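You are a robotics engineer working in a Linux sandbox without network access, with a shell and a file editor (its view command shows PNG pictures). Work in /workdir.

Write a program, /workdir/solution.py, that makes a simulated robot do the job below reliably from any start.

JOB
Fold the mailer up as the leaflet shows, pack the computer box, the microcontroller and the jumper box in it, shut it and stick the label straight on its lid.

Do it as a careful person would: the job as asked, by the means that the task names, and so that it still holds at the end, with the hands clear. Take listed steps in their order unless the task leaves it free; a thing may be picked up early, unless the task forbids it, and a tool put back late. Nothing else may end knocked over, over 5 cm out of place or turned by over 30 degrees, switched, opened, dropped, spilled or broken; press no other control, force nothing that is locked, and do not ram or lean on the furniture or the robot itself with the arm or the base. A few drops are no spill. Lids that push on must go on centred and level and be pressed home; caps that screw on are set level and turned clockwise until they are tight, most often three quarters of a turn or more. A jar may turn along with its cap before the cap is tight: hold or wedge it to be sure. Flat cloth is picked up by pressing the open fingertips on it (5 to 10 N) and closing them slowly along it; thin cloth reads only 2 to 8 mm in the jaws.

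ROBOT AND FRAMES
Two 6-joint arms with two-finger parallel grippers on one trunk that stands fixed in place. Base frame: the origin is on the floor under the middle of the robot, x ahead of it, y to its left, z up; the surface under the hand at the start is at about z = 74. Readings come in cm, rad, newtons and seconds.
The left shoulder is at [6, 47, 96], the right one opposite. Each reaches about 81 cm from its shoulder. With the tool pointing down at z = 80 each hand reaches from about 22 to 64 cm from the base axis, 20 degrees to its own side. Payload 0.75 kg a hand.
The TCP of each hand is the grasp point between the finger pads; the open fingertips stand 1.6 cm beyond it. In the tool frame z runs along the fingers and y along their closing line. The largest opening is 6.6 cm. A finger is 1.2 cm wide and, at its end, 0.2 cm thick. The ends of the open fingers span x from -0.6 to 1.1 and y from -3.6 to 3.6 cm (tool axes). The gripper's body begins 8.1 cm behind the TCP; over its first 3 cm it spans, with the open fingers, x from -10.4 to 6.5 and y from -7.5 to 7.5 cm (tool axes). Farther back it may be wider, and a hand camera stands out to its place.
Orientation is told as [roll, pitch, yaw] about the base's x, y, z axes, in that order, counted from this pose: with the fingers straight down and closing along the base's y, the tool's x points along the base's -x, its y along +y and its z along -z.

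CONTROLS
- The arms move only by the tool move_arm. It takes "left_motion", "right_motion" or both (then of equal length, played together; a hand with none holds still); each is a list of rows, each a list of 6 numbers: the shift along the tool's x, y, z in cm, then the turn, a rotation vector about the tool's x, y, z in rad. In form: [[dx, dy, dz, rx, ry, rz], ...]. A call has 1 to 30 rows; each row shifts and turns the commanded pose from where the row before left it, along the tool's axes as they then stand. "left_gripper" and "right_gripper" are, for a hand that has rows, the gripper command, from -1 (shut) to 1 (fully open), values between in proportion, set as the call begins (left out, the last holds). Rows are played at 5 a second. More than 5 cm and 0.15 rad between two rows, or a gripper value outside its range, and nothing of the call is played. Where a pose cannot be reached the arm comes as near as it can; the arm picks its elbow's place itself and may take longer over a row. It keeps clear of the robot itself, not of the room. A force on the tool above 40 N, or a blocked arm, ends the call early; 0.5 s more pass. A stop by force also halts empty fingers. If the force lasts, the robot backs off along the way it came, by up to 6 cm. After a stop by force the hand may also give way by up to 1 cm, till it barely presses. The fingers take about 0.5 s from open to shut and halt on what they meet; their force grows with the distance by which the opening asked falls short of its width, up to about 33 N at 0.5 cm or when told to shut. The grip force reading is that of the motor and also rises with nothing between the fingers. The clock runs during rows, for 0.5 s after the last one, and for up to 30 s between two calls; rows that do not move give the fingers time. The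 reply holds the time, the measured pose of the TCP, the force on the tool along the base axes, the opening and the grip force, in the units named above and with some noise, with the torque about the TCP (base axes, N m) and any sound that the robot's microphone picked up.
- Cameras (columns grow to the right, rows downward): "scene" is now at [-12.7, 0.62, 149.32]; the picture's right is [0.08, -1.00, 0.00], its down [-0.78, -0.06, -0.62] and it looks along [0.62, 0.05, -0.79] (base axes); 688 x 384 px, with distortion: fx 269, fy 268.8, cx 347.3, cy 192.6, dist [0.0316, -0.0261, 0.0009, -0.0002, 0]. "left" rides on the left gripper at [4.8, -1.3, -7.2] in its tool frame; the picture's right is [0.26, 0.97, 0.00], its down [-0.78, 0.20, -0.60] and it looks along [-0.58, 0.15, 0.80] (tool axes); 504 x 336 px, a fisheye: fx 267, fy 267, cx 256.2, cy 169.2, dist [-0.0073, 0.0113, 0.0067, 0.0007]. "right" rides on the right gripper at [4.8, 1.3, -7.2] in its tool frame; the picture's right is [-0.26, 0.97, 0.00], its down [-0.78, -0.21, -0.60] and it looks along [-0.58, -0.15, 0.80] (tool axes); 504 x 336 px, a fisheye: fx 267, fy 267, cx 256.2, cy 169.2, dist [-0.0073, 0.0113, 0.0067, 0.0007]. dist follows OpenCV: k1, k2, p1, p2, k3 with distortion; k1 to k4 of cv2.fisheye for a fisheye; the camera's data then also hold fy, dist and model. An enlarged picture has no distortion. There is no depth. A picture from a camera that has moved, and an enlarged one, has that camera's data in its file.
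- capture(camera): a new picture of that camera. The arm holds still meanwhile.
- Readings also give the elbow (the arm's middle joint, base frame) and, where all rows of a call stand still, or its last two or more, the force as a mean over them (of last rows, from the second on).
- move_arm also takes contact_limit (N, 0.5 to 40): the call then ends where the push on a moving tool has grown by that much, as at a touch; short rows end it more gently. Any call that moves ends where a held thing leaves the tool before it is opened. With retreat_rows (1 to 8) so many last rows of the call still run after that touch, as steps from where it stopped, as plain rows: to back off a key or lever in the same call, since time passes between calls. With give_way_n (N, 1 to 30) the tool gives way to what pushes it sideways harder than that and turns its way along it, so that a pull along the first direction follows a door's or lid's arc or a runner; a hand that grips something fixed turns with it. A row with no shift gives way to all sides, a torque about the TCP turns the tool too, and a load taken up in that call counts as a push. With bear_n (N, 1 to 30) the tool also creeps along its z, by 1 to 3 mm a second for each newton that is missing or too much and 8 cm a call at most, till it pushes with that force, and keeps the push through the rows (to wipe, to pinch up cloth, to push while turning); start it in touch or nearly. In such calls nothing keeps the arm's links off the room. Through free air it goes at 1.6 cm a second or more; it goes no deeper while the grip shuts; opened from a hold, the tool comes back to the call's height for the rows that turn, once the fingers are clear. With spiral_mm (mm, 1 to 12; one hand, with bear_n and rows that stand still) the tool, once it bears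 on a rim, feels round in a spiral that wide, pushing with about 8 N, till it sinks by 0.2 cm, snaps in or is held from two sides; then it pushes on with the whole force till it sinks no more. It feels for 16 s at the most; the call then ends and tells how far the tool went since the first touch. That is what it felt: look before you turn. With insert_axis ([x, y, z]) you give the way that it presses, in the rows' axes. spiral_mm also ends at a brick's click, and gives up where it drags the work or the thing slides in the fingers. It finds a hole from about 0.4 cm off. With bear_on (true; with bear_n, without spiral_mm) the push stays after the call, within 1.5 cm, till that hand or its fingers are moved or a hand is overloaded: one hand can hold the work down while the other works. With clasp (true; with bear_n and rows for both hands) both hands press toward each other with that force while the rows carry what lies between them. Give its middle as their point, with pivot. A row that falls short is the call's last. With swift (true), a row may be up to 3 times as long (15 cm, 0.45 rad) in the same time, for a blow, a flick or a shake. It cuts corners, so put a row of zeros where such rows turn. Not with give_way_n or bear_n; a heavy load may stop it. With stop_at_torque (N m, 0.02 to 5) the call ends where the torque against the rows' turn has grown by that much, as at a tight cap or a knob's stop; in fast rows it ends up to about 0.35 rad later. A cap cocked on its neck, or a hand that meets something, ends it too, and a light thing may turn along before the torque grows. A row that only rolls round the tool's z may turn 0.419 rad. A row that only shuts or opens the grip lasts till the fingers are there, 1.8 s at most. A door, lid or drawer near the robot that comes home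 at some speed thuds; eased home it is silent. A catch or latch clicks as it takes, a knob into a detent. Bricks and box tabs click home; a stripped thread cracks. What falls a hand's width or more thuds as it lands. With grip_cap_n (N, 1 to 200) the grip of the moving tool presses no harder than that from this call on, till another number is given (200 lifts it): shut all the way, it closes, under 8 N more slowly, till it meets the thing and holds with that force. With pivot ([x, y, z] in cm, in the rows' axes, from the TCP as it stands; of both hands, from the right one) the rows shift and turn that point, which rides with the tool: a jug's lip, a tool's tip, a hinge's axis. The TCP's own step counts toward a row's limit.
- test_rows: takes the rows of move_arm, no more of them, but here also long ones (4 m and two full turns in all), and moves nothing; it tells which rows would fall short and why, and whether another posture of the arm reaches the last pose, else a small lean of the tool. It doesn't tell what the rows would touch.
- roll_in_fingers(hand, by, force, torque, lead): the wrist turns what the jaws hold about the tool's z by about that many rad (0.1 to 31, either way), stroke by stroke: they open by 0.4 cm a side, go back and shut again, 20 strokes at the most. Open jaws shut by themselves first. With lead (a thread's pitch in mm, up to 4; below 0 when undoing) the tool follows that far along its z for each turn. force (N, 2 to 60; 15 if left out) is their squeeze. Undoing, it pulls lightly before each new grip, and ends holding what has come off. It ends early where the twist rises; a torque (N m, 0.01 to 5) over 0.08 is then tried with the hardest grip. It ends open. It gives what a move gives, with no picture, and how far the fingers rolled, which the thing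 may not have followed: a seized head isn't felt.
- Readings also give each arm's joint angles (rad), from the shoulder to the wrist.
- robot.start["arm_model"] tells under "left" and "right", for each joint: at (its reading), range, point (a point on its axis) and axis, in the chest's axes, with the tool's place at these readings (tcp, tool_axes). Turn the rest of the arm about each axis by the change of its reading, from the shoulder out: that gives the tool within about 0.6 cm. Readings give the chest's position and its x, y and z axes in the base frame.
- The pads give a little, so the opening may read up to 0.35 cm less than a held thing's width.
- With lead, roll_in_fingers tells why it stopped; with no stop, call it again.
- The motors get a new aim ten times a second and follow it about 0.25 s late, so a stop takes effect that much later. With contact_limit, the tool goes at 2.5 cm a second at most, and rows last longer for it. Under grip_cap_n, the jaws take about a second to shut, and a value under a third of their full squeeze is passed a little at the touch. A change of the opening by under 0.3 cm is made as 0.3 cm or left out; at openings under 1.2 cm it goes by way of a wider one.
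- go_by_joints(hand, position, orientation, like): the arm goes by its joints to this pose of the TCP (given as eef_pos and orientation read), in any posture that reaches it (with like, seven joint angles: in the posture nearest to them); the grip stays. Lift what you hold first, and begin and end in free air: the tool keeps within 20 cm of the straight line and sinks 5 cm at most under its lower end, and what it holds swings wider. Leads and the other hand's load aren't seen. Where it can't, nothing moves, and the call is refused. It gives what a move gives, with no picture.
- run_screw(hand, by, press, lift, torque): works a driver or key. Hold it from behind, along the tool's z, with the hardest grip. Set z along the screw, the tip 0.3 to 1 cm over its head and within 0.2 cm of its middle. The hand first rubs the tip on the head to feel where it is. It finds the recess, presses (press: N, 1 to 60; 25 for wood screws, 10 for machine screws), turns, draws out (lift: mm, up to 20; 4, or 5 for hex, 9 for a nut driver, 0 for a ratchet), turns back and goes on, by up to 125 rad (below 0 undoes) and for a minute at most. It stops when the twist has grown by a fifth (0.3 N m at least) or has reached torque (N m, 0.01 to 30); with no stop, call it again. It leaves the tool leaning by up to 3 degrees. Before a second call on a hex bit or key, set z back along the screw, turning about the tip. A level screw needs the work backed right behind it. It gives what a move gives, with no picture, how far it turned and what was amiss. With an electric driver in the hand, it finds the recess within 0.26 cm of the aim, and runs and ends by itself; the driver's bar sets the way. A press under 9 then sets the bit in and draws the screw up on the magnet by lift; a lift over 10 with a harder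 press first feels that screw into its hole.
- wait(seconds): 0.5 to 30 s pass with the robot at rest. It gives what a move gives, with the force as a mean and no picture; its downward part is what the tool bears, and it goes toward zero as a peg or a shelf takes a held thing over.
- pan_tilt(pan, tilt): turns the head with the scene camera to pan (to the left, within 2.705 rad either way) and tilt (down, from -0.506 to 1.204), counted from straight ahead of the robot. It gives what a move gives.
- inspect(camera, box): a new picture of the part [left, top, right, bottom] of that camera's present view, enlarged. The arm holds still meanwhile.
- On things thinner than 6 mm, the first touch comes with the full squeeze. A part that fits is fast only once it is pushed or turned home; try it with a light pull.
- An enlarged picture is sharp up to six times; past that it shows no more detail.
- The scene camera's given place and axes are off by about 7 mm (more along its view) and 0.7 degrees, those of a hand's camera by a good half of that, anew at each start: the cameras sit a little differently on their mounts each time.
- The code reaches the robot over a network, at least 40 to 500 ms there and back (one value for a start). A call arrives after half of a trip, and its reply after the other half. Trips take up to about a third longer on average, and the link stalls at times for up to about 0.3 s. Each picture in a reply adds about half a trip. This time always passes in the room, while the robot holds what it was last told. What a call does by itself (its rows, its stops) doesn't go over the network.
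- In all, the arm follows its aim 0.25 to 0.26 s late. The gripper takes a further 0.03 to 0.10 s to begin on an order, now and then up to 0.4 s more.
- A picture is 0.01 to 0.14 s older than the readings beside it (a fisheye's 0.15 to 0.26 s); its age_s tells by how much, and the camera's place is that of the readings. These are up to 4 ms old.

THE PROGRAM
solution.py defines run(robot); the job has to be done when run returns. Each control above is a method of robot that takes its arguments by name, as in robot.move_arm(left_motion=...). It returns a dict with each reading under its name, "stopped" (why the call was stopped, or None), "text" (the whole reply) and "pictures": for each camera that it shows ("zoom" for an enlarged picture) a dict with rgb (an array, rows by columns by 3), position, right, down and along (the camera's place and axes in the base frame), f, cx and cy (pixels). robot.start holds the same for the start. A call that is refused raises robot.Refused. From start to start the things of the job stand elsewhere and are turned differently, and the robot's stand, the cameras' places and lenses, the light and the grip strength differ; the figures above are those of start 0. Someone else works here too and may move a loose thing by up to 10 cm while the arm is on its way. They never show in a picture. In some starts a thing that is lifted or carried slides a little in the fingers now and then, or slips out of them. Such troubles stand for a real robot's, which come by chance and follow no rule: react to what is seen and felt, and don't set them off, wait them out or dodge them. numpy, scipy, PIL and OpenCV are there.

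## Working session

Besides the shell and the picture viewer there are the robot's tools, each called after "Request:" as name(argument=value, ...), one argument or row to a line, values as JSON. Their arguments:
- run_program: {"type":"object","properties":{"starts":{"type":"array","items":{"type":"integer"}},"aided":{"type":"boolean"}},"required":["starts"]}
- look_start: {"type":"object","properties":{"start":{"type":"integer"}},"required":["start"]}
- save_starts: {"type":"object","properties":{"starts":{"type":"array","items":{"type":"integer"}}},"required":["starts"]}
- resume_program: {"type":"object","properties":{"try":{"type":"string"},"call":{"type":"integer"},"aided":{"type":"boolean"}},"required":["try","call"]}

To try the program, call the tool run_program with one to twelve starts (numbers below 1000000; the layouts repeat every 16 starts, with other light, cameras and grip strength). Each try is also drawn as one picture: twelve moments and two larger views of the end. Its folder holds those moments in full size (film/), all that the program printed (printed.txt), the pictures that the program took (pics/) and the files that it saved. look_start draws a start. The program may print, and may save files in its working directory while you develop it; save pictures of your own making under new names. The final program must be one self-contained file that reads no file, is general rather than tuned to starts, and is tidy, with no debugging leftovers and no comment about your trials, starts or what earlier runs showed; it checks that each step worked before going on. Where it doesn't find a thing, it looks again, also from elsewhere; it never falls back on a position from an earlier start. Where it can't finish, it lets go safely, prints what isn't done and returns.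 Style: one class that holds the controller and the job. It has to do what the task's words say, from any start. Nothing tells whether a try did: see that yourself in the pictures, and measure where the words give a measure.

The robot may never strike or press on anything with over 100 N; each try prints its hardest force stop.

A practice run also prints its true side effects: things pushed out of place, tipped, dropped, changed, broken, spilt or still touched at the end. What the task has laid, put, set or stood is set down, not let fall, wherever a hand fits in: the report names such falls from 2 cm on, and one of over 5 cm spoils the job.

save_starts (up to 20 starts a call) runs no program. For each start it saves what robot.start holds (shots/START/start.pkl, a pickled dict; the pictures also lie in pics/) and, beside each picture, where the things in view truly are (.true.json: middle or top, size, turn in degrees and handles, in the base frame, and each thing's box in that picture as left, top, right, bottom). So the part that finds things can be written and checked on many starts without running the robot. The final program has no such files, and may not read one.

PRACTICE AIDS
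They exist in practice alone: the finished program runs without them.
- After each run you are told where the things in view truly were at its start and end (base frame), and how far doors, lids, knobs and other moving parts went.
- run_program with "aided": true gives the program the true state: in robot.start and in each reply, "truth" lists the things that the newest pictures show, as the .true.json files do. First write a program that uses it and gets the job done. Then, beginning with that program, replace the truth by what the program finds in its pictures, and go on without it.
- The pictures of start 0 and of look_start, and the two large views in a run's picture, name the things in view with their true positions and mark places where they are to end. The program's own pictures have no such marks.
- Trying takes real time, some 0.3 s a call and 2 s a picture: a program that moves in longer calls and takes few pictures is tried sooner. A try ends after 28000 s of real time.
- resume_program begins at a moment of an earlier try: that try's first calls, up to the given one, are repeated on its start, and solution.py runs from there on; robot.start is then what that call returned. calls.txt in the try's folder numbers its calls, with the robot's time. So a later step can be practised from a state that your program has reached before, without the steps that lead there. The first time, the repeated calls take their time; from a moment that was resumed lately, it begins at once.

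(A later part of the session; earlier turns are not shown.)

```bash
cd /workdir && ls && wc -l src/*.py dev.py exp.py
```

```text
an1.py
an2.py
an3.py
an4.py
an5.py
an6.py
an7.py
an8.py
an9.py
build.py
chk.py
dev.py
dev_old.py
exp.py
fake.py
lib0.py
load.py
log.txt
lr.sh
mont.py
off1.py
pics
runs
shots
solution.py
src
start0
t1.py
t10.py
t11.py
t12.py
t13.py
t2.py
t3.py
t4.py
t5.py
t6.py
t7.py
t8.py
t9.py
tmp
top.py
vis0.py
  159 src/a_head.py
  224 src/b_arm.py
  135 src/b_room.py
  153 src/c_see.py
   40 src/d_survey.py
  195 src/f_fold.py
   51 src/g_pack.py
   77 src/h_shut.py
   28 src/i_label.py
   69 dev.py
   23 exp.py
 1154 total
```

```bash
cd /workdir && cat src/a_head.py src/b_arm.py
```

```text
"""Fold a mailer, pack three boxes in it, shut it and label it.

Lengths are in cm, angles in degrees unless they are joint angles. The mailer's frame has its origin on the table under
the middle of the base, x toward the lid and y to the left. A hand is named by its side: +1 is left, -1 is right.
"""
import itertools
import re

import cv2
import numpy as np
from scipy.ndimage import map_coordinates
from scipy.optimize import least_squares
from scipy.spatial.transform import Rotation

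LEFT, RIGHT = 1, -1
BACK, FRONT = 1, -1
NAME = {LEFT: 'left', RIGHT: 'right'}
TABLE = 74.0
JOINTS = [0, 1, 3, 4, 5, 6]
DOWN = np.diag([-1.0, 1.0, -1.0])
TIP = np.array([0.25, 0.0, 1.6])
UP = np.array([0.0, 0.0, 1.0])
STIFFNESS = np.array([80.0, 190, 260, 130, 100, 50])
HAND_PARTS = [((-3.2, -7.6, -10), (2, 7.6, -7.7)), ((2, -2.7, -9.6), (6.4, 2.7, -7.3)),
              ((-10.4, -2.6, -14), (-4, 2.6, -10)), ((-4, -2.6, -22), (2.5, 2.6, -10))]
DECK = (-50, -60, 77.2), (17.8, 60, 83.2)
SIZES = {'computer box': (8.8, 5.7, 1.7), 'jumper box': (7.6, 4.0, 1.6), 'microcontroller': (6.2, 3.0, 1.6),
         'feeder': (12.0, 11.8, 7.5), 'label': (8.8, 4.4, 0.0)}
SLOTS = {'computer box': (0.4, 2.2, 0.3, 6), 'microcontroller': (0.4, -3.6, 0.3, -6), 'jumper box': (0.4, 1.8, 2.0, 0)}
ITEMS = list(SLOTS)
GRIP_HEIGHT = 0.6
LABEL_GRIP = 1.0

CARD = 0.3
RIM = 6.6
HALF_OUTLINE = [(-11.97, 1.6), (-11.97, 8.5), (-11.65, 8.5), (-11.65, 11.4), (-10.3, 13.65), (-5.85, 13.65), (-5.6, 13.7),
                (-5.6, 15.8), (-5.35, 15.8), (-5.2, 21.95), (-3.9, 21.95), (-3.9, 22.2), (-2.1, 22.2), (-2.1, 21.95),
                (2.1, 21.95), (2.1, 22.2), (3.9, 22.2), (3.9, 21.95), (5.2, 21.95), (5.35, 15.8), (5.6, 15.8), (5.6, 13.7),
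                (5.85, 13.65), (10.3, 13.65), (11.65, 11.4), (11.65, 8.5), (11.97, 8.5), (12.2, 7.64), (12.8, 9.7),
                (14.6, 11.7), (17.0, 13.0), (20.2, 13.0), (22.8, 7.64), (23.0, 7.2), (27.5, 7.2), (28.6, 6.0), (28.6, 0.0)]
OUTLINE = np.array(HALF_OUTLINE + [(x, -y) for x, y in HALF_OUTLINE[::-1]])


def panel_tree():
    """For each panel of the blank: its parent, a point on its crease, the axis it folds about and its corners when flat."""
    def span(x0, x1, y0, y1):
        return [(x0, y0), (x1, y0), (x1, y1), (x0, y1)]

    tree = {'base': (None, (0, 0), (0, 0), span(-5.67, 5.67, -8.83, 8.83))}
    for end in (BACK, FRONT):
        tree['wall', end] = 'base', (5.67 * end, 0), (0, -end), span(5.67 * end, 11.97 * end, -8.5, 8.5)
    tree['lid'] = ('wall', BACK), (11.97, 0), (0, -1), span(11.97, 23.0, -7.64, 7.64)
    tree['tuck'] = 'lid', (23.0, 0), (0, -1), [(23.0, -7.2), (27.5, -7.2), (28.6, -6.0), (28.6, 6.0), (27.5, 7.2), (23.0, 7.2)]
    for h in NAME:
        for end in (BACK, FRONT):
            ear = [(5.85, 8.5), (11.65, 8.5), (11.65, 11.4), (10.3, 13.65), (5.85, 13.65)]
            tree['ear', end, h] = ('wall', end), (0, 8.5 * h), (h, 0), [(x * end, y * h) for x, y in ear]
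        tree['outer', h] = 'base', (0, 8.83 * h), (h, 0), span(-5.6, 5.6, 8.83 * h, 15.13 * h)
        tree['top', h] = ('outer', h), (0, 15.13 * h), (h, 0), span(-5.6, 5.6, 15.13 * h, 15.83 * h)
        tree['inner', h] = ('top', h), (0, 15.83 * h), (h, 0), span(-5.3, 5.3, 15.83 * h, 21.95 * h)
        wing = [(12.2, 7.64), (22.8, 7.64), (20.2, 13.0), (17.0, 13.0), (14.6, 11.7), (12.8, 9.7)]
        tree['wing', h] = 'lid', (0, 7.64 * h), (h, 0), [(x, y * h) for x, y in wing]
    return tree


PANELS = panel_tree()


def vec(*values):
    return np.array(values, float)


def unit(v):
    return np.asarray(v, float) / np.linalg.norm(v)


def rot(v):
    return cv2.Rodrigues(np.asarray(v, float))[0]


def rotvec(R):
    return cv2.Rodrigues(np.asarray(R, float))[0].ravel() if np.trace(R) > -0.9 else Rotation.from_matrix(R).as_rotvec()


def about(axis, degrees):
    return rot(np.eye(3)['xyz'.index(axis)] * np.radians(degrees))


def sind(degrees):
    return np.sin(np.radians(degrees))


def cosd(degrees):
    return np.cos(np.radians(degrees))


def lean(azimuth, tilt, roll=0):
    """Tool axes with the fingers leaning toward an azimuth. At roll 0 they close level, the camera on the lower side."""
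    return about('z', azimuth) @ about('y', -tilt) @ DOWN @ about('z', roll)


def folded(panel, points, angles):
    """Where points of a panel, given as on the flat blank with their height over it, lie when the creases have these angles."""
    points = np.array(points, float)
    while panel != 'base':
        parent, hinge, axis, _ = PANELS[panel]
        hinge = vec(*hinge, CARD / 2)
        points = (points - hinge) @ rot(vec(*axis, 0) * np.radians(angles.get(panel, 0))).T + hinge
        panel = parent
    return points


def project(cam, points):
    X = (np.atleast_2d(points) - cam['position']) @ cam['axes']
    if cam['fisheye']:
        r = np.hypot(X[:, 0], X[:, 1]) + 1e-9
        t = np.arctan2(r, X[:, 2])
        xy = X[:, :2] * (t * np.polyval([*cam['dist'][::-1], 1], t * t) / r)[:, None]
    else:
        k1, k2, p1, p2, k3 = cam['dist']
        x, y = (X[:, :2] / np.maximum(X[:, 2:], 1e-3)).T
        r = np.minimum(x * x + y * y, 3)
        g = 1 + r * (k1 + r * (k2 + r * k3))
        xy = np.c_[x * g + 2 * p1 * x * y + p2 * (r + 2 * x * x), y * g + p1 * (r + 2 * y * y) + 2 * p2 * x * y]
    return xy * cam['focus'] + cam['centre']


def shifted(cam, change, pivot=None):
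    """The camera, turned about a pivot (itself by default) by change[3:] and shifted by change[:3]."""
    R = rot(change[3:6])
    pivot = cam['position'] if pivot is None else pivot
    return dict(cam, position=pivot + R @ (cam['position'] - pivot) + change[:3], axes=R @ cam['axes'])


def sample(image, pixels):
    return map_coordinates(image, [pixels[..., 1], pixels[..., 0]], order=1, mode='nearest')


class Setback(Exception):
    """A step that did not work out."""


class MailerJob:
    def __init__(self, robot):
        self.robot = robot
        self.reading = dict(robot.start)
        self.chain = {h: self.read_chain(h) for h in NAME}
        self.offset = {h: np.zeros(6) for h in NAME}
        self.mount = {h: np.zeros(6) for h in NAME}
        self.scene_error = np.zeros(6)
        self.play = {h: np.zeros(6) for h in NAME}
        self.command, self.goal = {}, {}
        for h in NAME:
            self.resync(h)
        self.scene = None
        self.place = vec(0, 0, 0)
        self.angles = {}
        self.things = {}
        self.clicks = 0

    # ---- arms ----

    def call(self, control, **arguments):
        reply = getattr(self.robot, control)(**arguments)
        self.reading.update(reply)
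        self.clicks += sum(line.count('click') for line in reply.get('text', '').splitlines() if line.startswith('heard'))
        return reply

    def read_chain(self, h):
        model, chest = self.reading['arm_model'][NAME[h]], vec(*self.reading['chest position'])
        u, _, w = np.linalg.svd(np.array(model['tool_axes']).T)
        return dict(at=np.array(model['at'])[JOINTS], range=np.array(model['range'])[JOINTS], tcp=model['tcp'] + chest,
                    point=np.array(model['point'])[JOINTS] + chest, axis=[unit(model['axis'][j]) for j in JOINTS], R=u @ w)

    def forward(self, h, q):
        """TCP, tool axes, joint places and joint axes at these joint angles."""
        chain, R, t, places, axes = self.chain[h], np.eye(3), np.zeros(3), np.empty((6, 3)), np.empty((6, 3))
        for j in range(6):
            places[j], axes[j] = R @ chain['point'][j] + t, R @ chain['axis'][j]
            R = R @ rot(chain['axis'][j] * (q[j] - chain['at'][j]))
            t = places[j] - R @ chain['point'][j]
        return R @ chain['tcp'] + t, R @ chain['R'], places, axes

    def inverse(self, h, p, R, q):
        """The joint angles near q that bring the tool to a pose, or None."""
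        low, high = (self.chain[h]['range'] + self.offset[h][:, None] + [0.04, -0.04]).T
        for _ in range(60):
            here, axes_here, places, axes = self.forward(h, q)
            miss = np.r_[p - here, 20 * rotvec(R @ axes_here.T)]
            if miss @ miss < 1e-4:
                break
            J = np.r_[np.cross(axes, here - places).T, 20 * axes.T]
            step = np.linalg.solve(J.T @ J + 0.3 * np.eye(6), J.T @ miss)
            q = np.clip(q + step * min(1, 0.4 / np.abs(step).max()), low, high)
        return q if miss @ miss < 0.01 else None

    def posture(self, h, p, R, bend=1):
        """Joint angles for a pose, with the wrist bent the usual way (1) or the other (-1), or None."""
        chain = self.chain[h]
        wrist = p - 20 * R[:, 2] - chain['point'][1]
        if np.linalg.norm(wrist) > 59.5:
            return None
        q = vec(np.arctan2(-h * wrist[1], wrist[0]), 0.4, 1.6, 0, 1, 0)
        for _ in range(6):
            _, _, places, axes = self.forward(h, q)
            J = np.cross(axes[:3], places[4] - places[:3]).T
            q[:3] += np.clip(np.linalg.solve(J.T @ J + np.eye(3), J.T @ (p - 20 * R[:, 2] - places[4])), -0.5, 0.5)
        _, _, places, axes = self.forward(h, q)
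        forearm = unit(places[4] - places[3])
        hinge = bend * np.cross(forearm, R[:, 2])
        q[3] = np.arctan2(np.cross(axes[4], hinge) @ axes[3], axes[4] @ hinge)
        q[4] = bend * np.arccos(np.clip(forearm @ R[:, 2], -1, 1))
        _, now, _, axes = self.forward(h, q)
        q[5] = rotvec(R @ now.T) @ axes[5]
        return self.inverse(h, p, R, q)

    def joints(self, h):
        return np.array(self.reading[NAME[h] + '_joint angles'])[JOINTS] + self.offset[h]

    def pose(self, h):
        return self.forward(h, self.joints(h))[:2]

    def force(self, h):
        return vec(*self.reading[NAME[h] + '_contact_force'])

    def width(self, h):
        return self.reading[NAME[h] + '_grip_width']

    def resync(self, h):
        """Take the measured pose as the commanded one, as the robot does after a stop."""
        turn = Rotation.from_euler('xyz', self.reading[NAME[h] + '_orientation']).as_matrix()
        self.command[h] = vec(*self.reading[NAME[h] + '_eef_pos']), turn @ DOWN
        self.goal[h] = self.joints(h), np.zeros(3)

    def anchor(self, h):
        """With the hand at rest in free air, work back from where it is to what it has been commanded."""
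        self.goal[h] = self.joints(h), np.zeros(3)
        self.command[h] = self.order(h, *self.goal[h])

    def order(self, h, q, push):
        """The pose to command so that the soft joints come to rest at q while the tool pushes with a force."""
        p, _, places, axes = self.forward(h, q)
        weight = np.zeros(6)
        for mass, middle, count in ((0.8, (places[1] + places[2]) / 2, 2), (0.85, (places[2] + places[4]) / 2, 3),
                                    (0.95, (places[4] + p) / 2, 6)):
            weight[:count] += mass * 0.0981 * (np.cross(middle - places[:count], [0, 0, -1]) * axes[:count]).sum(1)
        sag = weight * vec(0, 2.45, 2.55, 2.5, 12, 0)
        friction = vec(5.5, 0, 0, 3.3, 3, 5.5) + np.abs(weight) * vec(0, 1.68, 2.25, 0, 0, 0)
        load = np.cross(axes, p - places) @ push / 100
        return self.forward(h, q - self.offset[h] + (friction * self.play[h] - sag) / 1000 + load / STIFFNESS)[:2]

    @staticmethod
    def spot(point, R, push=(0, 0, 0), by=TIP):
        """A waypoint that brings the tool's point `by` to a point and pushes with a force."""
        return point - R @ by, R, vec(*push), by

    def way(self, point, R, push=(0, 0, 0), by=TIP):
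        """The same with point, axes and push in the mailer's frame."""
        turn = about('z', self.place[2])
        return self.spot(self.to_world(point), turn @ R, turn @ vec(*push), by)

    def to_world(self, points, place=None):
        x, y, yaw = self.place if place is None else place
        return np.asarray(points, float) @ about('z', yaw).T + (x, y, TABLE)

    def to_mailer(self, points):
        return (np.asarray(points, float) - (*self.place[:2], TABLE)) @ about('z', self.place[2])

    def tip(self, h, by=TIP):
        p, R = self.pose(h)
        return self.to_mailer(p + R @ by)

    def move(self, ways, speed=12, turn=0.6, rest=0, **options):
        """Lead the hands through their waypoints on straight lines; the hands keep step with each other."""
        ways = {h: w if isinstance(w, list) else [w] for h, w in ways.items()}
        paths = {h: [self.goal[h]] for h in ways}
        for i in range(max(map(len, ways.values()))):
            legs = {}
            for h, w in ways.items():
                (p, R, _, _), (goal, axes, push, by) = self.forward(h, paths[h][-1][0]), w[min(i, len(w) - 1)]
                legs[h] = p + R @ by, goal + axes @ by, R, rotvec(R.T @ axes), paths[h][-1][1], push, by
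            count = max(max(np.linalg.norm(b - a) / speed, np.linalg.norm(swing) / turn, np.linalg.norm(g - f) / 25)
                        for a, b, _, swing, f, g, _ in legs.values())
            count = max(1, int(np.ceil(5 * count - 0.05)))
            for h, (a, b, R, swing, f, g, by) in legs.items():
                for t in np.arange(1, count + 1) / count:
                    axes = R @ rot(swing * t)
                    q = self.inverse(h, a + (b - a) * t - axes @ by, axes, paths[h][-1][0])
                    if q is None:
                        raise Setback(f'the {NAME[h]} hand cannot reach {(a + (b - a) * t).round(1)}')
                    paths[h].append((q, f + (g - f) * t))
        return self.run_paths({h: path[1:] + path[-1:] * rest for h, path in paths.items()}, **options)

    def swing(self, targets, rest=0, **options):
        """Bring the hands through lists of joint angles in free air, every joint at an even pace."""
        paths = {h: [self.goal[h][0]] for h in targets}
        for stage in zip(*targets.values()):
            count = 1
            for h, q in zip(targets, stage):
                poses = [self.forward(h, a) for a in np.linspace(paths[h][-1], q, 9)]
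                count = max(count, np.abs(q - paths[h][-1]).max() / 0.2)
                for (p, R, _, _), (p2, R2, _, _) in zip(poses, poses[1:]):
                    count = max(count, 8 * np.linalg.norm(p2 - p) / 4.2, 8 * np.linalg.norm(rotvec(R.T @ R2)) / 0.14)
            for h, q in zip(targets, stage):
                paths[h] += list(np.linspace(paths[h][-1], q, int(np.ceil(count)) + 1)[1:])
        return self.run_paths({h: [(q, np.zeros(3)) for q in path[1:] + path[-1:] * rest] for h, path in paths.items()}, **options)

    def past_straight_wrist(self, h, ways):
        """Joint angles for waypoints that may lead close by the wrist's straight position, where its roll would whip round.

        There the wrist bends right through to the other side; the fingertip keeps to its way and the axes give a little."""
        start, plain = self.goal[h][0], [self.posture(h, p, R) for p, R, _, _ in ways]
        last = self.posture(h, *ways[-1][:2], -1)
        if all(q is not None for q in plain):
            wrist = np.array([start] + plain)[:, 3:5]
            if last is None or wrist[:, 1].min() > 0.24 and np.abs(np.diff(wrist[:, 0])).max() < 1:
                return plain
        if last is None:
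            raise Setback(f'the {NAME[h]} hand cannot reach {ways[-1][0].round(1)}')
        found = []
        for (p, R, _, by), guess in zip(ways, np.linspace(start, last, len(ways) + 1)[1:]):
            def misses(q):
                here, axes, _, _ = self.forward(h, q)
                return np.r_[here + axes @ by - p - R @ by, rotvec(R.T @ axes), 0.35 * (q[3] - guess[3])]

            found.append(least_squares(misses, guess, max_nfev=12).x)
        return found

    def glide(self, h, q, push, rows=3, rest=0, **options):
        """Go to joint angles and a push at an even pace."""
        (start, before), rows = self.goal[h], max(rows, int(np.abs(q - self.goal[h][0]).max() / 0.12) + 1)
        steps = [(start + (q - start) * t, before + (push - before) * t) for t in np.arange(1, rows + 1) / rows]
        return self.run_paths({h: steps + steps[-1:] * rest}, **options)

    def lean_on(self, pushes):
        """Let hands that touch something stay where they are and push with these forces (in the mailer's frame)."""
        turn = about('z', self.place[2])
        return self.run_paths({h: [(self.joints(h), self.goal[h][1] * (1 - t) + t * turn @ push) for t in (0.35, 0.7, 1, 1)]
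                               for h, push in pushes.items()})

    def run_paths(self, paths, grip=None, carrying=False, **options):
        """Play lists of (joint angles, push) as rows. Returns whether they ran to their end."""
        for first in range(0, len(next(iter(paths.values()))), 30):
            arguments = {NAME[h] + '_gripper': float(np.clip(width / 3.3 - 1, -1, 1)) for h, width in (grip or {}).items()}
            for h, path in paths.items():
                rows, (p, R) = [], self.command[h]
                for q, push in path[first:first + 30]:
                    self.play[h] = np.clip(self.play[h] + (q - self.goal[h][0]) / 0.002, -1, 1)
                    self.goal[h] = q, push
                    target, axes = self.order(h, q, push)
                    shift, swing = R.T @ (target - p), rotvec(R.T @ axes)
                    shift *= min(1, 4.9 / (np.linalg.norm(shift) + 1e-9))
                    swing *= min(1, 0.148 / (np.linalg.norm(swing) + 1e-9))
                    rows.append([*map(float, shift), *map(float, swing)])
                    p, R = p + R @ shift, R @ rot(swing)
                arguments[NAME[h] + '_motion'], self.command[h] = rows, (p, R)
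            reply = self.call('move_arm', **arguments, **options)
            if reply['stopped']:
                holds = {h: self.goal[h] for h in NAME if h not in paths}
                for h in NAME:
                    self.resync(h)
                if carrying or 'left the tool' not in reply['stopped']:
                    return False
                done = first + int(re.search(r'row (\d+)', reply['stopped']).group(1)) - 1
                paths = {h: path[done:] for h, path in paths.items()}
                count = len(next(iter(paths.values())))
                return self.run_paths({**paths, **{h: [goal] * count for h, goal in holds.items()}}, grip, **options)
            if 'out of reach' in reply['text']:
                for h in paths:
                    self.anchor(h)
                return False
        return True

    def jump(self, h, p, R, bend=1):
        """Go by the robot's own joint motion, which can flip the wrist and makes the commanded pose exactly known."""
        q = self.posture(h, p, R, bend)
        if q is None:
            raise Setback(f'the {NAME[h]} hand cannot reach {p.round(1)}')
        p, R = self.forward(h, q - self.offset[h])[:2]
        self.call('go_by_joints', hand=NAME[h], position=p.tolist(), like=np.insert(q - self.offset[h], 2, 0).tolist(),
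                  orientation=Rotation.from_matrix(R @ DOWN).as_euler('xyz').tolist())
        self.resync(h)
        self.command[h] = p, R
```

```bash
cd /workdir && cat src/b_room.py src/i_label.py dev.py exp.py
```

```text
    # ---- keeping clear ----

    @staticmethod
    def hand_points(width):
        """Points that fill the hand, in its own frame."""
        parts = [np.mgrid[tuple(slice(a, b, (int((b - a) / 2) + 2) * 1j) for a, b in zip(*part))].reshape(3, -1).T
                 for part in HAND_PARTS]
        for z in np.linspace(1.6, -7.7, 9):
            t = min(1, (1.6 - z) / 6.9)
            parts.append([(x, side * (width / 2 + y), z) for x in (-0.15 - 2.65 * t, 0.4, 0.9 + 1.9 * t)
                          for y in (0.45 * t, 0.25 + 2.75 * t) for side in (1, -1)])
        return np.concatenate(parts)

    def solids(self, h, mailer=True):
        """What a hand has to keep clear of, as blocks: their middles, axes and half sizes."""
        def block(low, high, origin=0, axes=np.eye(3)):
            return origin + axes @ np.add(low, high) / 2, axes, np.subtract(high, low) / 2

        blocks = [block(*DECK), block((19, -99, 60), (99, 99, TABLE)), block((62.5, -99, TABLE), (99, 99, TABLE + 3))]
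        for name, (x, y, z, yaw) in self.things.items():
            size = vec(*SIZES[name])
            blocks.append(block(size * [-0.5, -0.5, 0], size * [0.5, 0.5, 1], vec(x, y, z), about('z', yaw)))
        if mailer:
            for panel, (_, _, _, corners) in PANELS.items():
                origin, *units = self.to_world(folded(panel, np.r_[[[0, 0, 0]], np.eye(3)], self.angles))
                blocks.append(block((*np.min(corners, 0), 0), (*np.max(corners, 0), CARD), origin, (units - origin).T))
            p, R, places, _ = self.forward(-h, self.goal[-h][0])
            reach = self.width(-h) / 2
            fingers = [((-2.8, -reach - 3, -7.7), (2.8, reach + 3, -3)), ((-1.6, -reach - 1.6, -3), (1.6, reach + 1.6, 1.6))]
            blocks += [block(*part, p, R) for part in HAND_PARTS + fingers]
            blocks += [block([-3] * 3, [3] * 3, point) for point in np.linspace(places[2], places[4], 6)]
        return [np.array(column) for column in zip(*blocks)]

    def gaps(self, h, q, points, solids):
        """The distance of the hand and forearm from each block."""
        p, R, places, _ = self.forward(h, q)
        middles, axes, halves = solids
        world = np.r_[points @ R.T + p, np.linspace(places[2], places[4], 8)]
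        out = np.abs((world - middles[:, None]) @ axes) - halves[:, None]
        distance = np.linalg.norm(np.maximum(out, 0), axis=2) + np.minimum(out.max(2), 0)
        distance[:, -8:] -= 3.5
        return distance.min(1)

    def clearance(self, h, ways, width=0, mailer=False):
        """How far the hand, but for its fingertips, keeps from everything at these waypoints; -inf if one is out of reach."""
        postures = [self.posture(h, p, R) for p, R, _, _ in ways]
        if any(q is None or abs(q[4]) < 0.15 for q in postures):
            return -np.inf
        solids, points = self.solids(h, mailer), self.hand_points(width)
        gaps = np.min([self.gaps(h, q, points[points[:, 2] < -1.5] if mailer else points, solids) for q in postures], axis=0)
        gaps[0] -= 0.7
        return np.delete(gaps, 1).min()

    def choose(self, h, options, width=0, margin=2.0, mailer=False):
        """Of several lists of waypoints, the index of the first that is in reach and clear, else of the clearest."""
        scores = []
        for ways in options:
            scores.append(self.clearance(h, ways, width, mailer))
            if scores[-1] >= margin:
                break
        if max(scores) == -np.inf:
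            raise Setback(f'the {NAME[h]} hand cannot reach {options[0][0][0].round(1)}')
        return int(np.argmax(scores))

    def route(self, h, target, points):
        """Joint angles to pass on a clear way to the target."""
        solids, start = self.solids(h), self.goal[h][0]
        needed = np.minimum(np.minimum(self.gaps(h, start, points, solids), self.gaps(h, target, points, solids)), 2.7) - 0.3

        def slack(a, b):
            count = 3 + int(np.abs(b - a).max() / 0.07)
            return min((self.gaps(h, q, points, solids) - needed).min() for q in np.linspace(a, b, count))

        def detours(q):
            p, R, _, _ = self.forward(h, q)
            shifts = [vec(0, 0, 6), -7 * R[:, 2], vec(0, 7 * h, 7), vec(0, 0, 13), vec(0, 13 * h, 5), vec(-3, 14 * h, 14)]
            found = [self.inverse(h, p + shift, R, q) for shift in shifts]
            return [(q, 9)] + [(a, slack(q, a)) for a in found if a is not None]

        best = slack(start, target), [target]
        if best[0] < 0:
            pairs = [(i + j, a, b, min(s, t)) for i, (a, s) in enumerate(detours(start)) for j, (b, t) in enumerate(detours(target))]
            for _, a, b, ends in sorted(pairs, key=lambda pair: pair[0])[1:]:
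                if ends > best[0] and best[0] < 0:
                    stops = [q for q in (a, b) if q is not start and q is not target]
                    best = max(best, (min(ends, slack(a, b)), stops + [target]), key=lambda found: found[0])
        return best[1]

    def travel(self, h, way, grip=None, bend=1, load=None):
        """Take a hand through free air to a waypoint, round whatever stands between."""
        target = self.posture(h, *way[:2], bend)
        if target is None:
            raise Setback(f'the {NAME[h]} hand cannot reach {way[0].round(1)}')
        points = self.hand_points(max(self.width(h), grip or 0))
        if load is not None:
            points = np.r_[points, load]
        if not self.swing({h: self.route(h, target, points)}, rest=1, grip=None if grip is None else {h: grip},
                          carrying=load is not None) and load is None:
            self.jump(h, self.pose(h)[0] + 3 * UP, self.pose(h)[1], bend)
            self.swing({h: self.route(h, target, points)}, rest=1)
        (p, R), (p2, R2, _, _) = self.pose(h), self.forward(h, target)
        miss = np.linalg.norm(p - p2) + 5 * np.linalg.norm(rotvec(R.T @ R2))
        if miss > 3 and load is None:
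            raise Setback(f'the {NAME[h]} hand did not get to {way[0].round(1)}')
        if miss > 0.45:
            self.anchor(h)
            self.swing({h: [target]}, rest=1)

    def park(self, h):
        """Take a hand out of the scene camera's view of the mailer."""
        self.travel(h, (vec(32, self.place[1] / 2 + 29 * h, TABLE + 19), lean(-90 * h, 10, -90 * h)))

    def pin(self, h, options, width=0, force=15, height=CARD):
        """Hold the mailer down with the fingertips; options are pairs of a point and tool axes."""
        index = self.choose(h, [[self.way((*point, height + up), R) for up in (0, 5)] for point, R in options], width)
        point, R = options[index]
        low = height + 0.5 * abs(R[2, 0]) + 0.25 * abs(R[2, 1])
        for _ in range(3):
            self.travel(h, self.way((*point, height + 3.5), R), width)
            free = self.force(h)[2]
            self.move({h: self.way((*point, low + 1), R)})
            self.move({h: self.way((*point, low), R, -4 * UP)}, speed=4, rest=1)
            self.lean_on({h: -force * UP})
            if not self.reading['stopped'] and self.force(h)[2] - free > force / 2:
                return
            low = self.tip(h)[2] - (0 if self.reading['stopped'] else 0.4)
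            self.unpin(h)
        raise Setback('the mailer could not be held down')

    def unpin(self, h, *shifts):
        """Take the weight off, lift the hand and go on by these shifts in the mailer's frame."""
        self.lean_on({h: 0 * UP})
        tip, R = self.tip(h), about('z', -self.place[2]) @ self.pose(h)[1]
        self.move({h: [self.way(tip + shift, R) for shift in shifts or [3.5 * UP]]}, speed=15)

    # ---- labelling ----

    def push_back(self, distance):
        """Slide the shut mailer away from the robot, to make room for a hand that comes in flat."""
        def at(x, z):
            return self.way((x, 0, z), lean(0, 18, 0), by=vec(-0.15, 0, 1.6))

        self.travel(LEFT, at(-7.3, 9), 6.6)
        self.move({LEFT: at(-7, 4)})
        self.move({LEFT: at(distance - 5.8, 4)}, speed=5)
        self.move({LEFT: [at(distance - 7.3, 4), at(distance - 7.3, 9)]})
        self.place[:2] = self.to_world((distance, 0, 0))[:2]

    def peel_label(self):
        """Take the label by the middle of its free edge and draw it off the feeder."""
        x, y, z, yaw = self.things['label']
        turn = about('z', yaw + 90)

        def at(ahead, up=0):
            return self.spot(vec(x, y, z) + turn @ vec(ahead - LABEL_GRIP, 0, up), turn @ lean(0, 70, 90), by=vec(0.35, 0, 1.5))

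        self.travel(RIGHT, at(-4, 1), 2.6)
        self.move({RIGHT: [at(-2), at(0)]}, speed=4, rest=1)
        self.move({RIGHT: at(0)}, rest=4, grip={RIGHT: 0}, grip_cap_n=200)
        self.move({RIGHT: [at(-1, 0.6), at(-2.5, 1.2)]}, speed=2, carrying=True)
        self.move({RIGHT: at(-5, 4)}, speed=5, carrying=True)
        del self.things['label']

import pickle, json, builtins, sys, traceback, time
np.set_printoptions(precision=2, suppress=True, linewidth=200)
_LOG=open('log.txt','a')
def print(*a):
    _LOG.write(' '.join(str(x) for x in a)+'\n'); _LOG.flush()
class Dev(MailerJob):
    watch=()
    def __init__(s,robot,state=None):
        s.n=0; s.T={}; s.x={}
        if state is None: super().__init__(robot)
        else:
            s.angles={}; s.things={}; s.clicks=0
            s.__dict__.update(state); s.robot=robot; s.reading={**state['reading'],**robot.start}
        s.take(s.reading)
    def take(s,o):
        t=o.get('truth')
        if t:
            for a in (t['things'] if isinstance(t,dict) else t): s.T[a['name']]=dict(a,n=s.n)
    def call(s,control,**k):
        o=super().call(control,**k); s.n+=1; s.take(o)
        if control in('move_arm','wait'):
            odd=[l for l in o['text'].split('\n') if not l.startswith(('time_s','left_','right_','chest','head','left joints allow','right joints allow','truth','stops so far'))]
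            if odd and control=='move_arm': print('   NOTE',s.n,s.where(),[l[:170] for l in odd])
        return o
    def where(s):
        f=sys._getframe(); out=[]
        while f:
            if f.f_code.co_name not in('where','call','move','run_paths','swing','run','<module>','lean_on') and f.f_locals.get('self') is s: out.append(f'{f.f_code.co_name}:{f.f_lineno}')
            f=f.f_back
        return '<'.join(out[:2])
    def move(s,ways,*a,**k):
        r=super().move(ways,*a,**k); w=s.where()
        if w.split(':')[0] in s.watch:
            for h,x in ways.items(): s.show(w.split('<')[0],(h,),(x[-1] if isinstance(x,list) else x)[3])
            s.peek()
        return r
    def peek(s): s.look((3,0,9),23)
    def glide(s,h,*a,**k):
        r=super().glide(h,*a,**k); w=s.where()
        if 'roll_side' in s.watch: s.show('glide J'+str(s.joints(h)[3:]),(h,)); s.look((3,0,9),23)
        return r
    def mark(s,tag=''):
        d={k:v for k,v in s.__dict__.items() if k not in('robot','watch')}
        d['reading']={k:v for k,v in s.reading.items() if k not in('pictures','truth')}
        if d['scene']: d['scene']={k:(np.zeros_like(v) if k=='rgb' else v) for k,v in d['scene'].items() if k not in('brown','light')}
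        pickle.dump(d,open(f'state_{s.n}.pkl','wb')); print(f'== mark {s.n} {tag} t={s.reading["time_s"]}')
    def show(s,tag='',hands=(1,-1),by=TIP):
        t=f'[{s.n}] {tag}'
        for h in hands:
            p,R=s.pose(h); t+=f' | {NAME[h][0]} tip{s.tip(h,by).round(1)} d{(p-s.forward(h,s.goal[h][0])[0]).round(1)} F{s.force(h).round(0)} w{s.width(h)}'
        print(t)
    def tell(s,tag=''):
        m=s.T.get('mailer')
        if m: print(f'      {tag} M',m['centre'][:2],(m['yaw']+270)%360-180,m.get('tilt') or '',{k[7:].replace('left ','L').replace('right ','R').replace(' wall',''):round(v['now']) for k,v in s.T.items() if 'now' in v and v['n']>=s.n and abs(v['now']-s.x.get(k,0))>1.4})
        s.x.update({k:v['now'] for k,v in s.T.items() if 'now' in v and abs(v['now']-s.x.get(k,0))>1.4})
    def look(s,p=(3,0,3),r=20,tag=''):
        v=s.scene_view(s.to_world(np.array(p)+np.array([(r,r,0),(-r,-r,0),(r,-r,0),(-r,r,0)])*[0.55,1,1])); s.tell(tag); return v
    def true_place(s,tag=''):
        s.look((3,0,3),22,tag); m=s.T['mailer']; s.place=vec(*m['centre'][:2],(m['yaw']+270)%360-180)
    def true_things(s):
        for k in ITEMS+['label']:
            a=s.T[k]; s.things[k]=vec(*a['centre'][:2],a['foot_top_z'][0],a['yaw'])
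        x,y,z,yaw=s.things['label']; yaw=yaw%180-90; s.things['feeder']=vec(x+6*cosd(yaw),y+6*sind(yaw),TABLE,yaw)
def guarded(f):
    def run(robot):
        try: f(start(robot))
        except Exception: print(traceback.format_exc()[-900:])
    return run
@guarded
def run(c):
    x,y,z,yaw=c.things['label']; turn=about('z',yaw+90); L=vec(x,y,z)
    F=c.to_mailer(L+turn@vec(6,1.5,0))
    c.pin(1,[((F[0],F[1]),lean(-70,t,-90)) for t in (45,55)],0,20,7.5); c.show('pin',(1,)); c.mark('pinned')
    def rel():
        c.scene_view(c.pose(-1)[0]+np.array([(9,9,0),(-5,-9,0)])); a=c.T['label']; f=c.T['label feeder']
        d=vec(*a['centre'])-f['centre']; print('    ',d,a['yaw'],a['tilt'],a['foot_top_z'],a['size'],f['centre'],f['tilt'])
        return np.linalg.norm(d-(-6,-1.1,3.9))>0.35 or a['foot_top_z'][1]-a['foot_top_z'][0]>0.45
    def at(side,ahead=0,up=0,push=(0,0,0),roll=0):
        return c.spot(L+turn@vec(ahead-0.55,side,up),turn@about('x',roll)@lean(0,78,90),turn@vec(*push),vec(.35,0,1.5))
    for side,trials in ((-3.6,[(0,0,3),(0,0,7),(0,0,12),'roll',(-6,0,0),(-14,0,0),(0,0,-6)]),(0,[(-14,0,0),(-22,0,0),(0,0,14),(0,0,-10)])):
        c.travel(-1,at(side,-4,1),2.6); c.move({-1:[at(side,-2),at(side)]},speed=4,rest=1)
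        c.move({-1:at(side)},rest=4,grip={-1:0},grip_cap_n=200); c.show('pinch',(-1,)); done=rel()
        for t in trials:
            if done: break
            c.move({-1:at(side,up=0.5,roll=-15) if t=='roll' else at(side,push=t)},rest=3,turn=0.3); c.show(str(t),(-1,)); done=rel()
            if not done: c.move({-1:at(side)})
        if done:
            for a,u in ((-0.5,1),(-1,2.5),(-3,5)):
                c.move({-1:at(side,a,u)},speed=3,rest=1); c.show('off',(-1,)); rel()
            c.hand_view(-1); c.mark('off'); return
        c.move({-1:at(side)},grip={-1:2.6},rest=2); c.move({-1:at(side,-4)})
```

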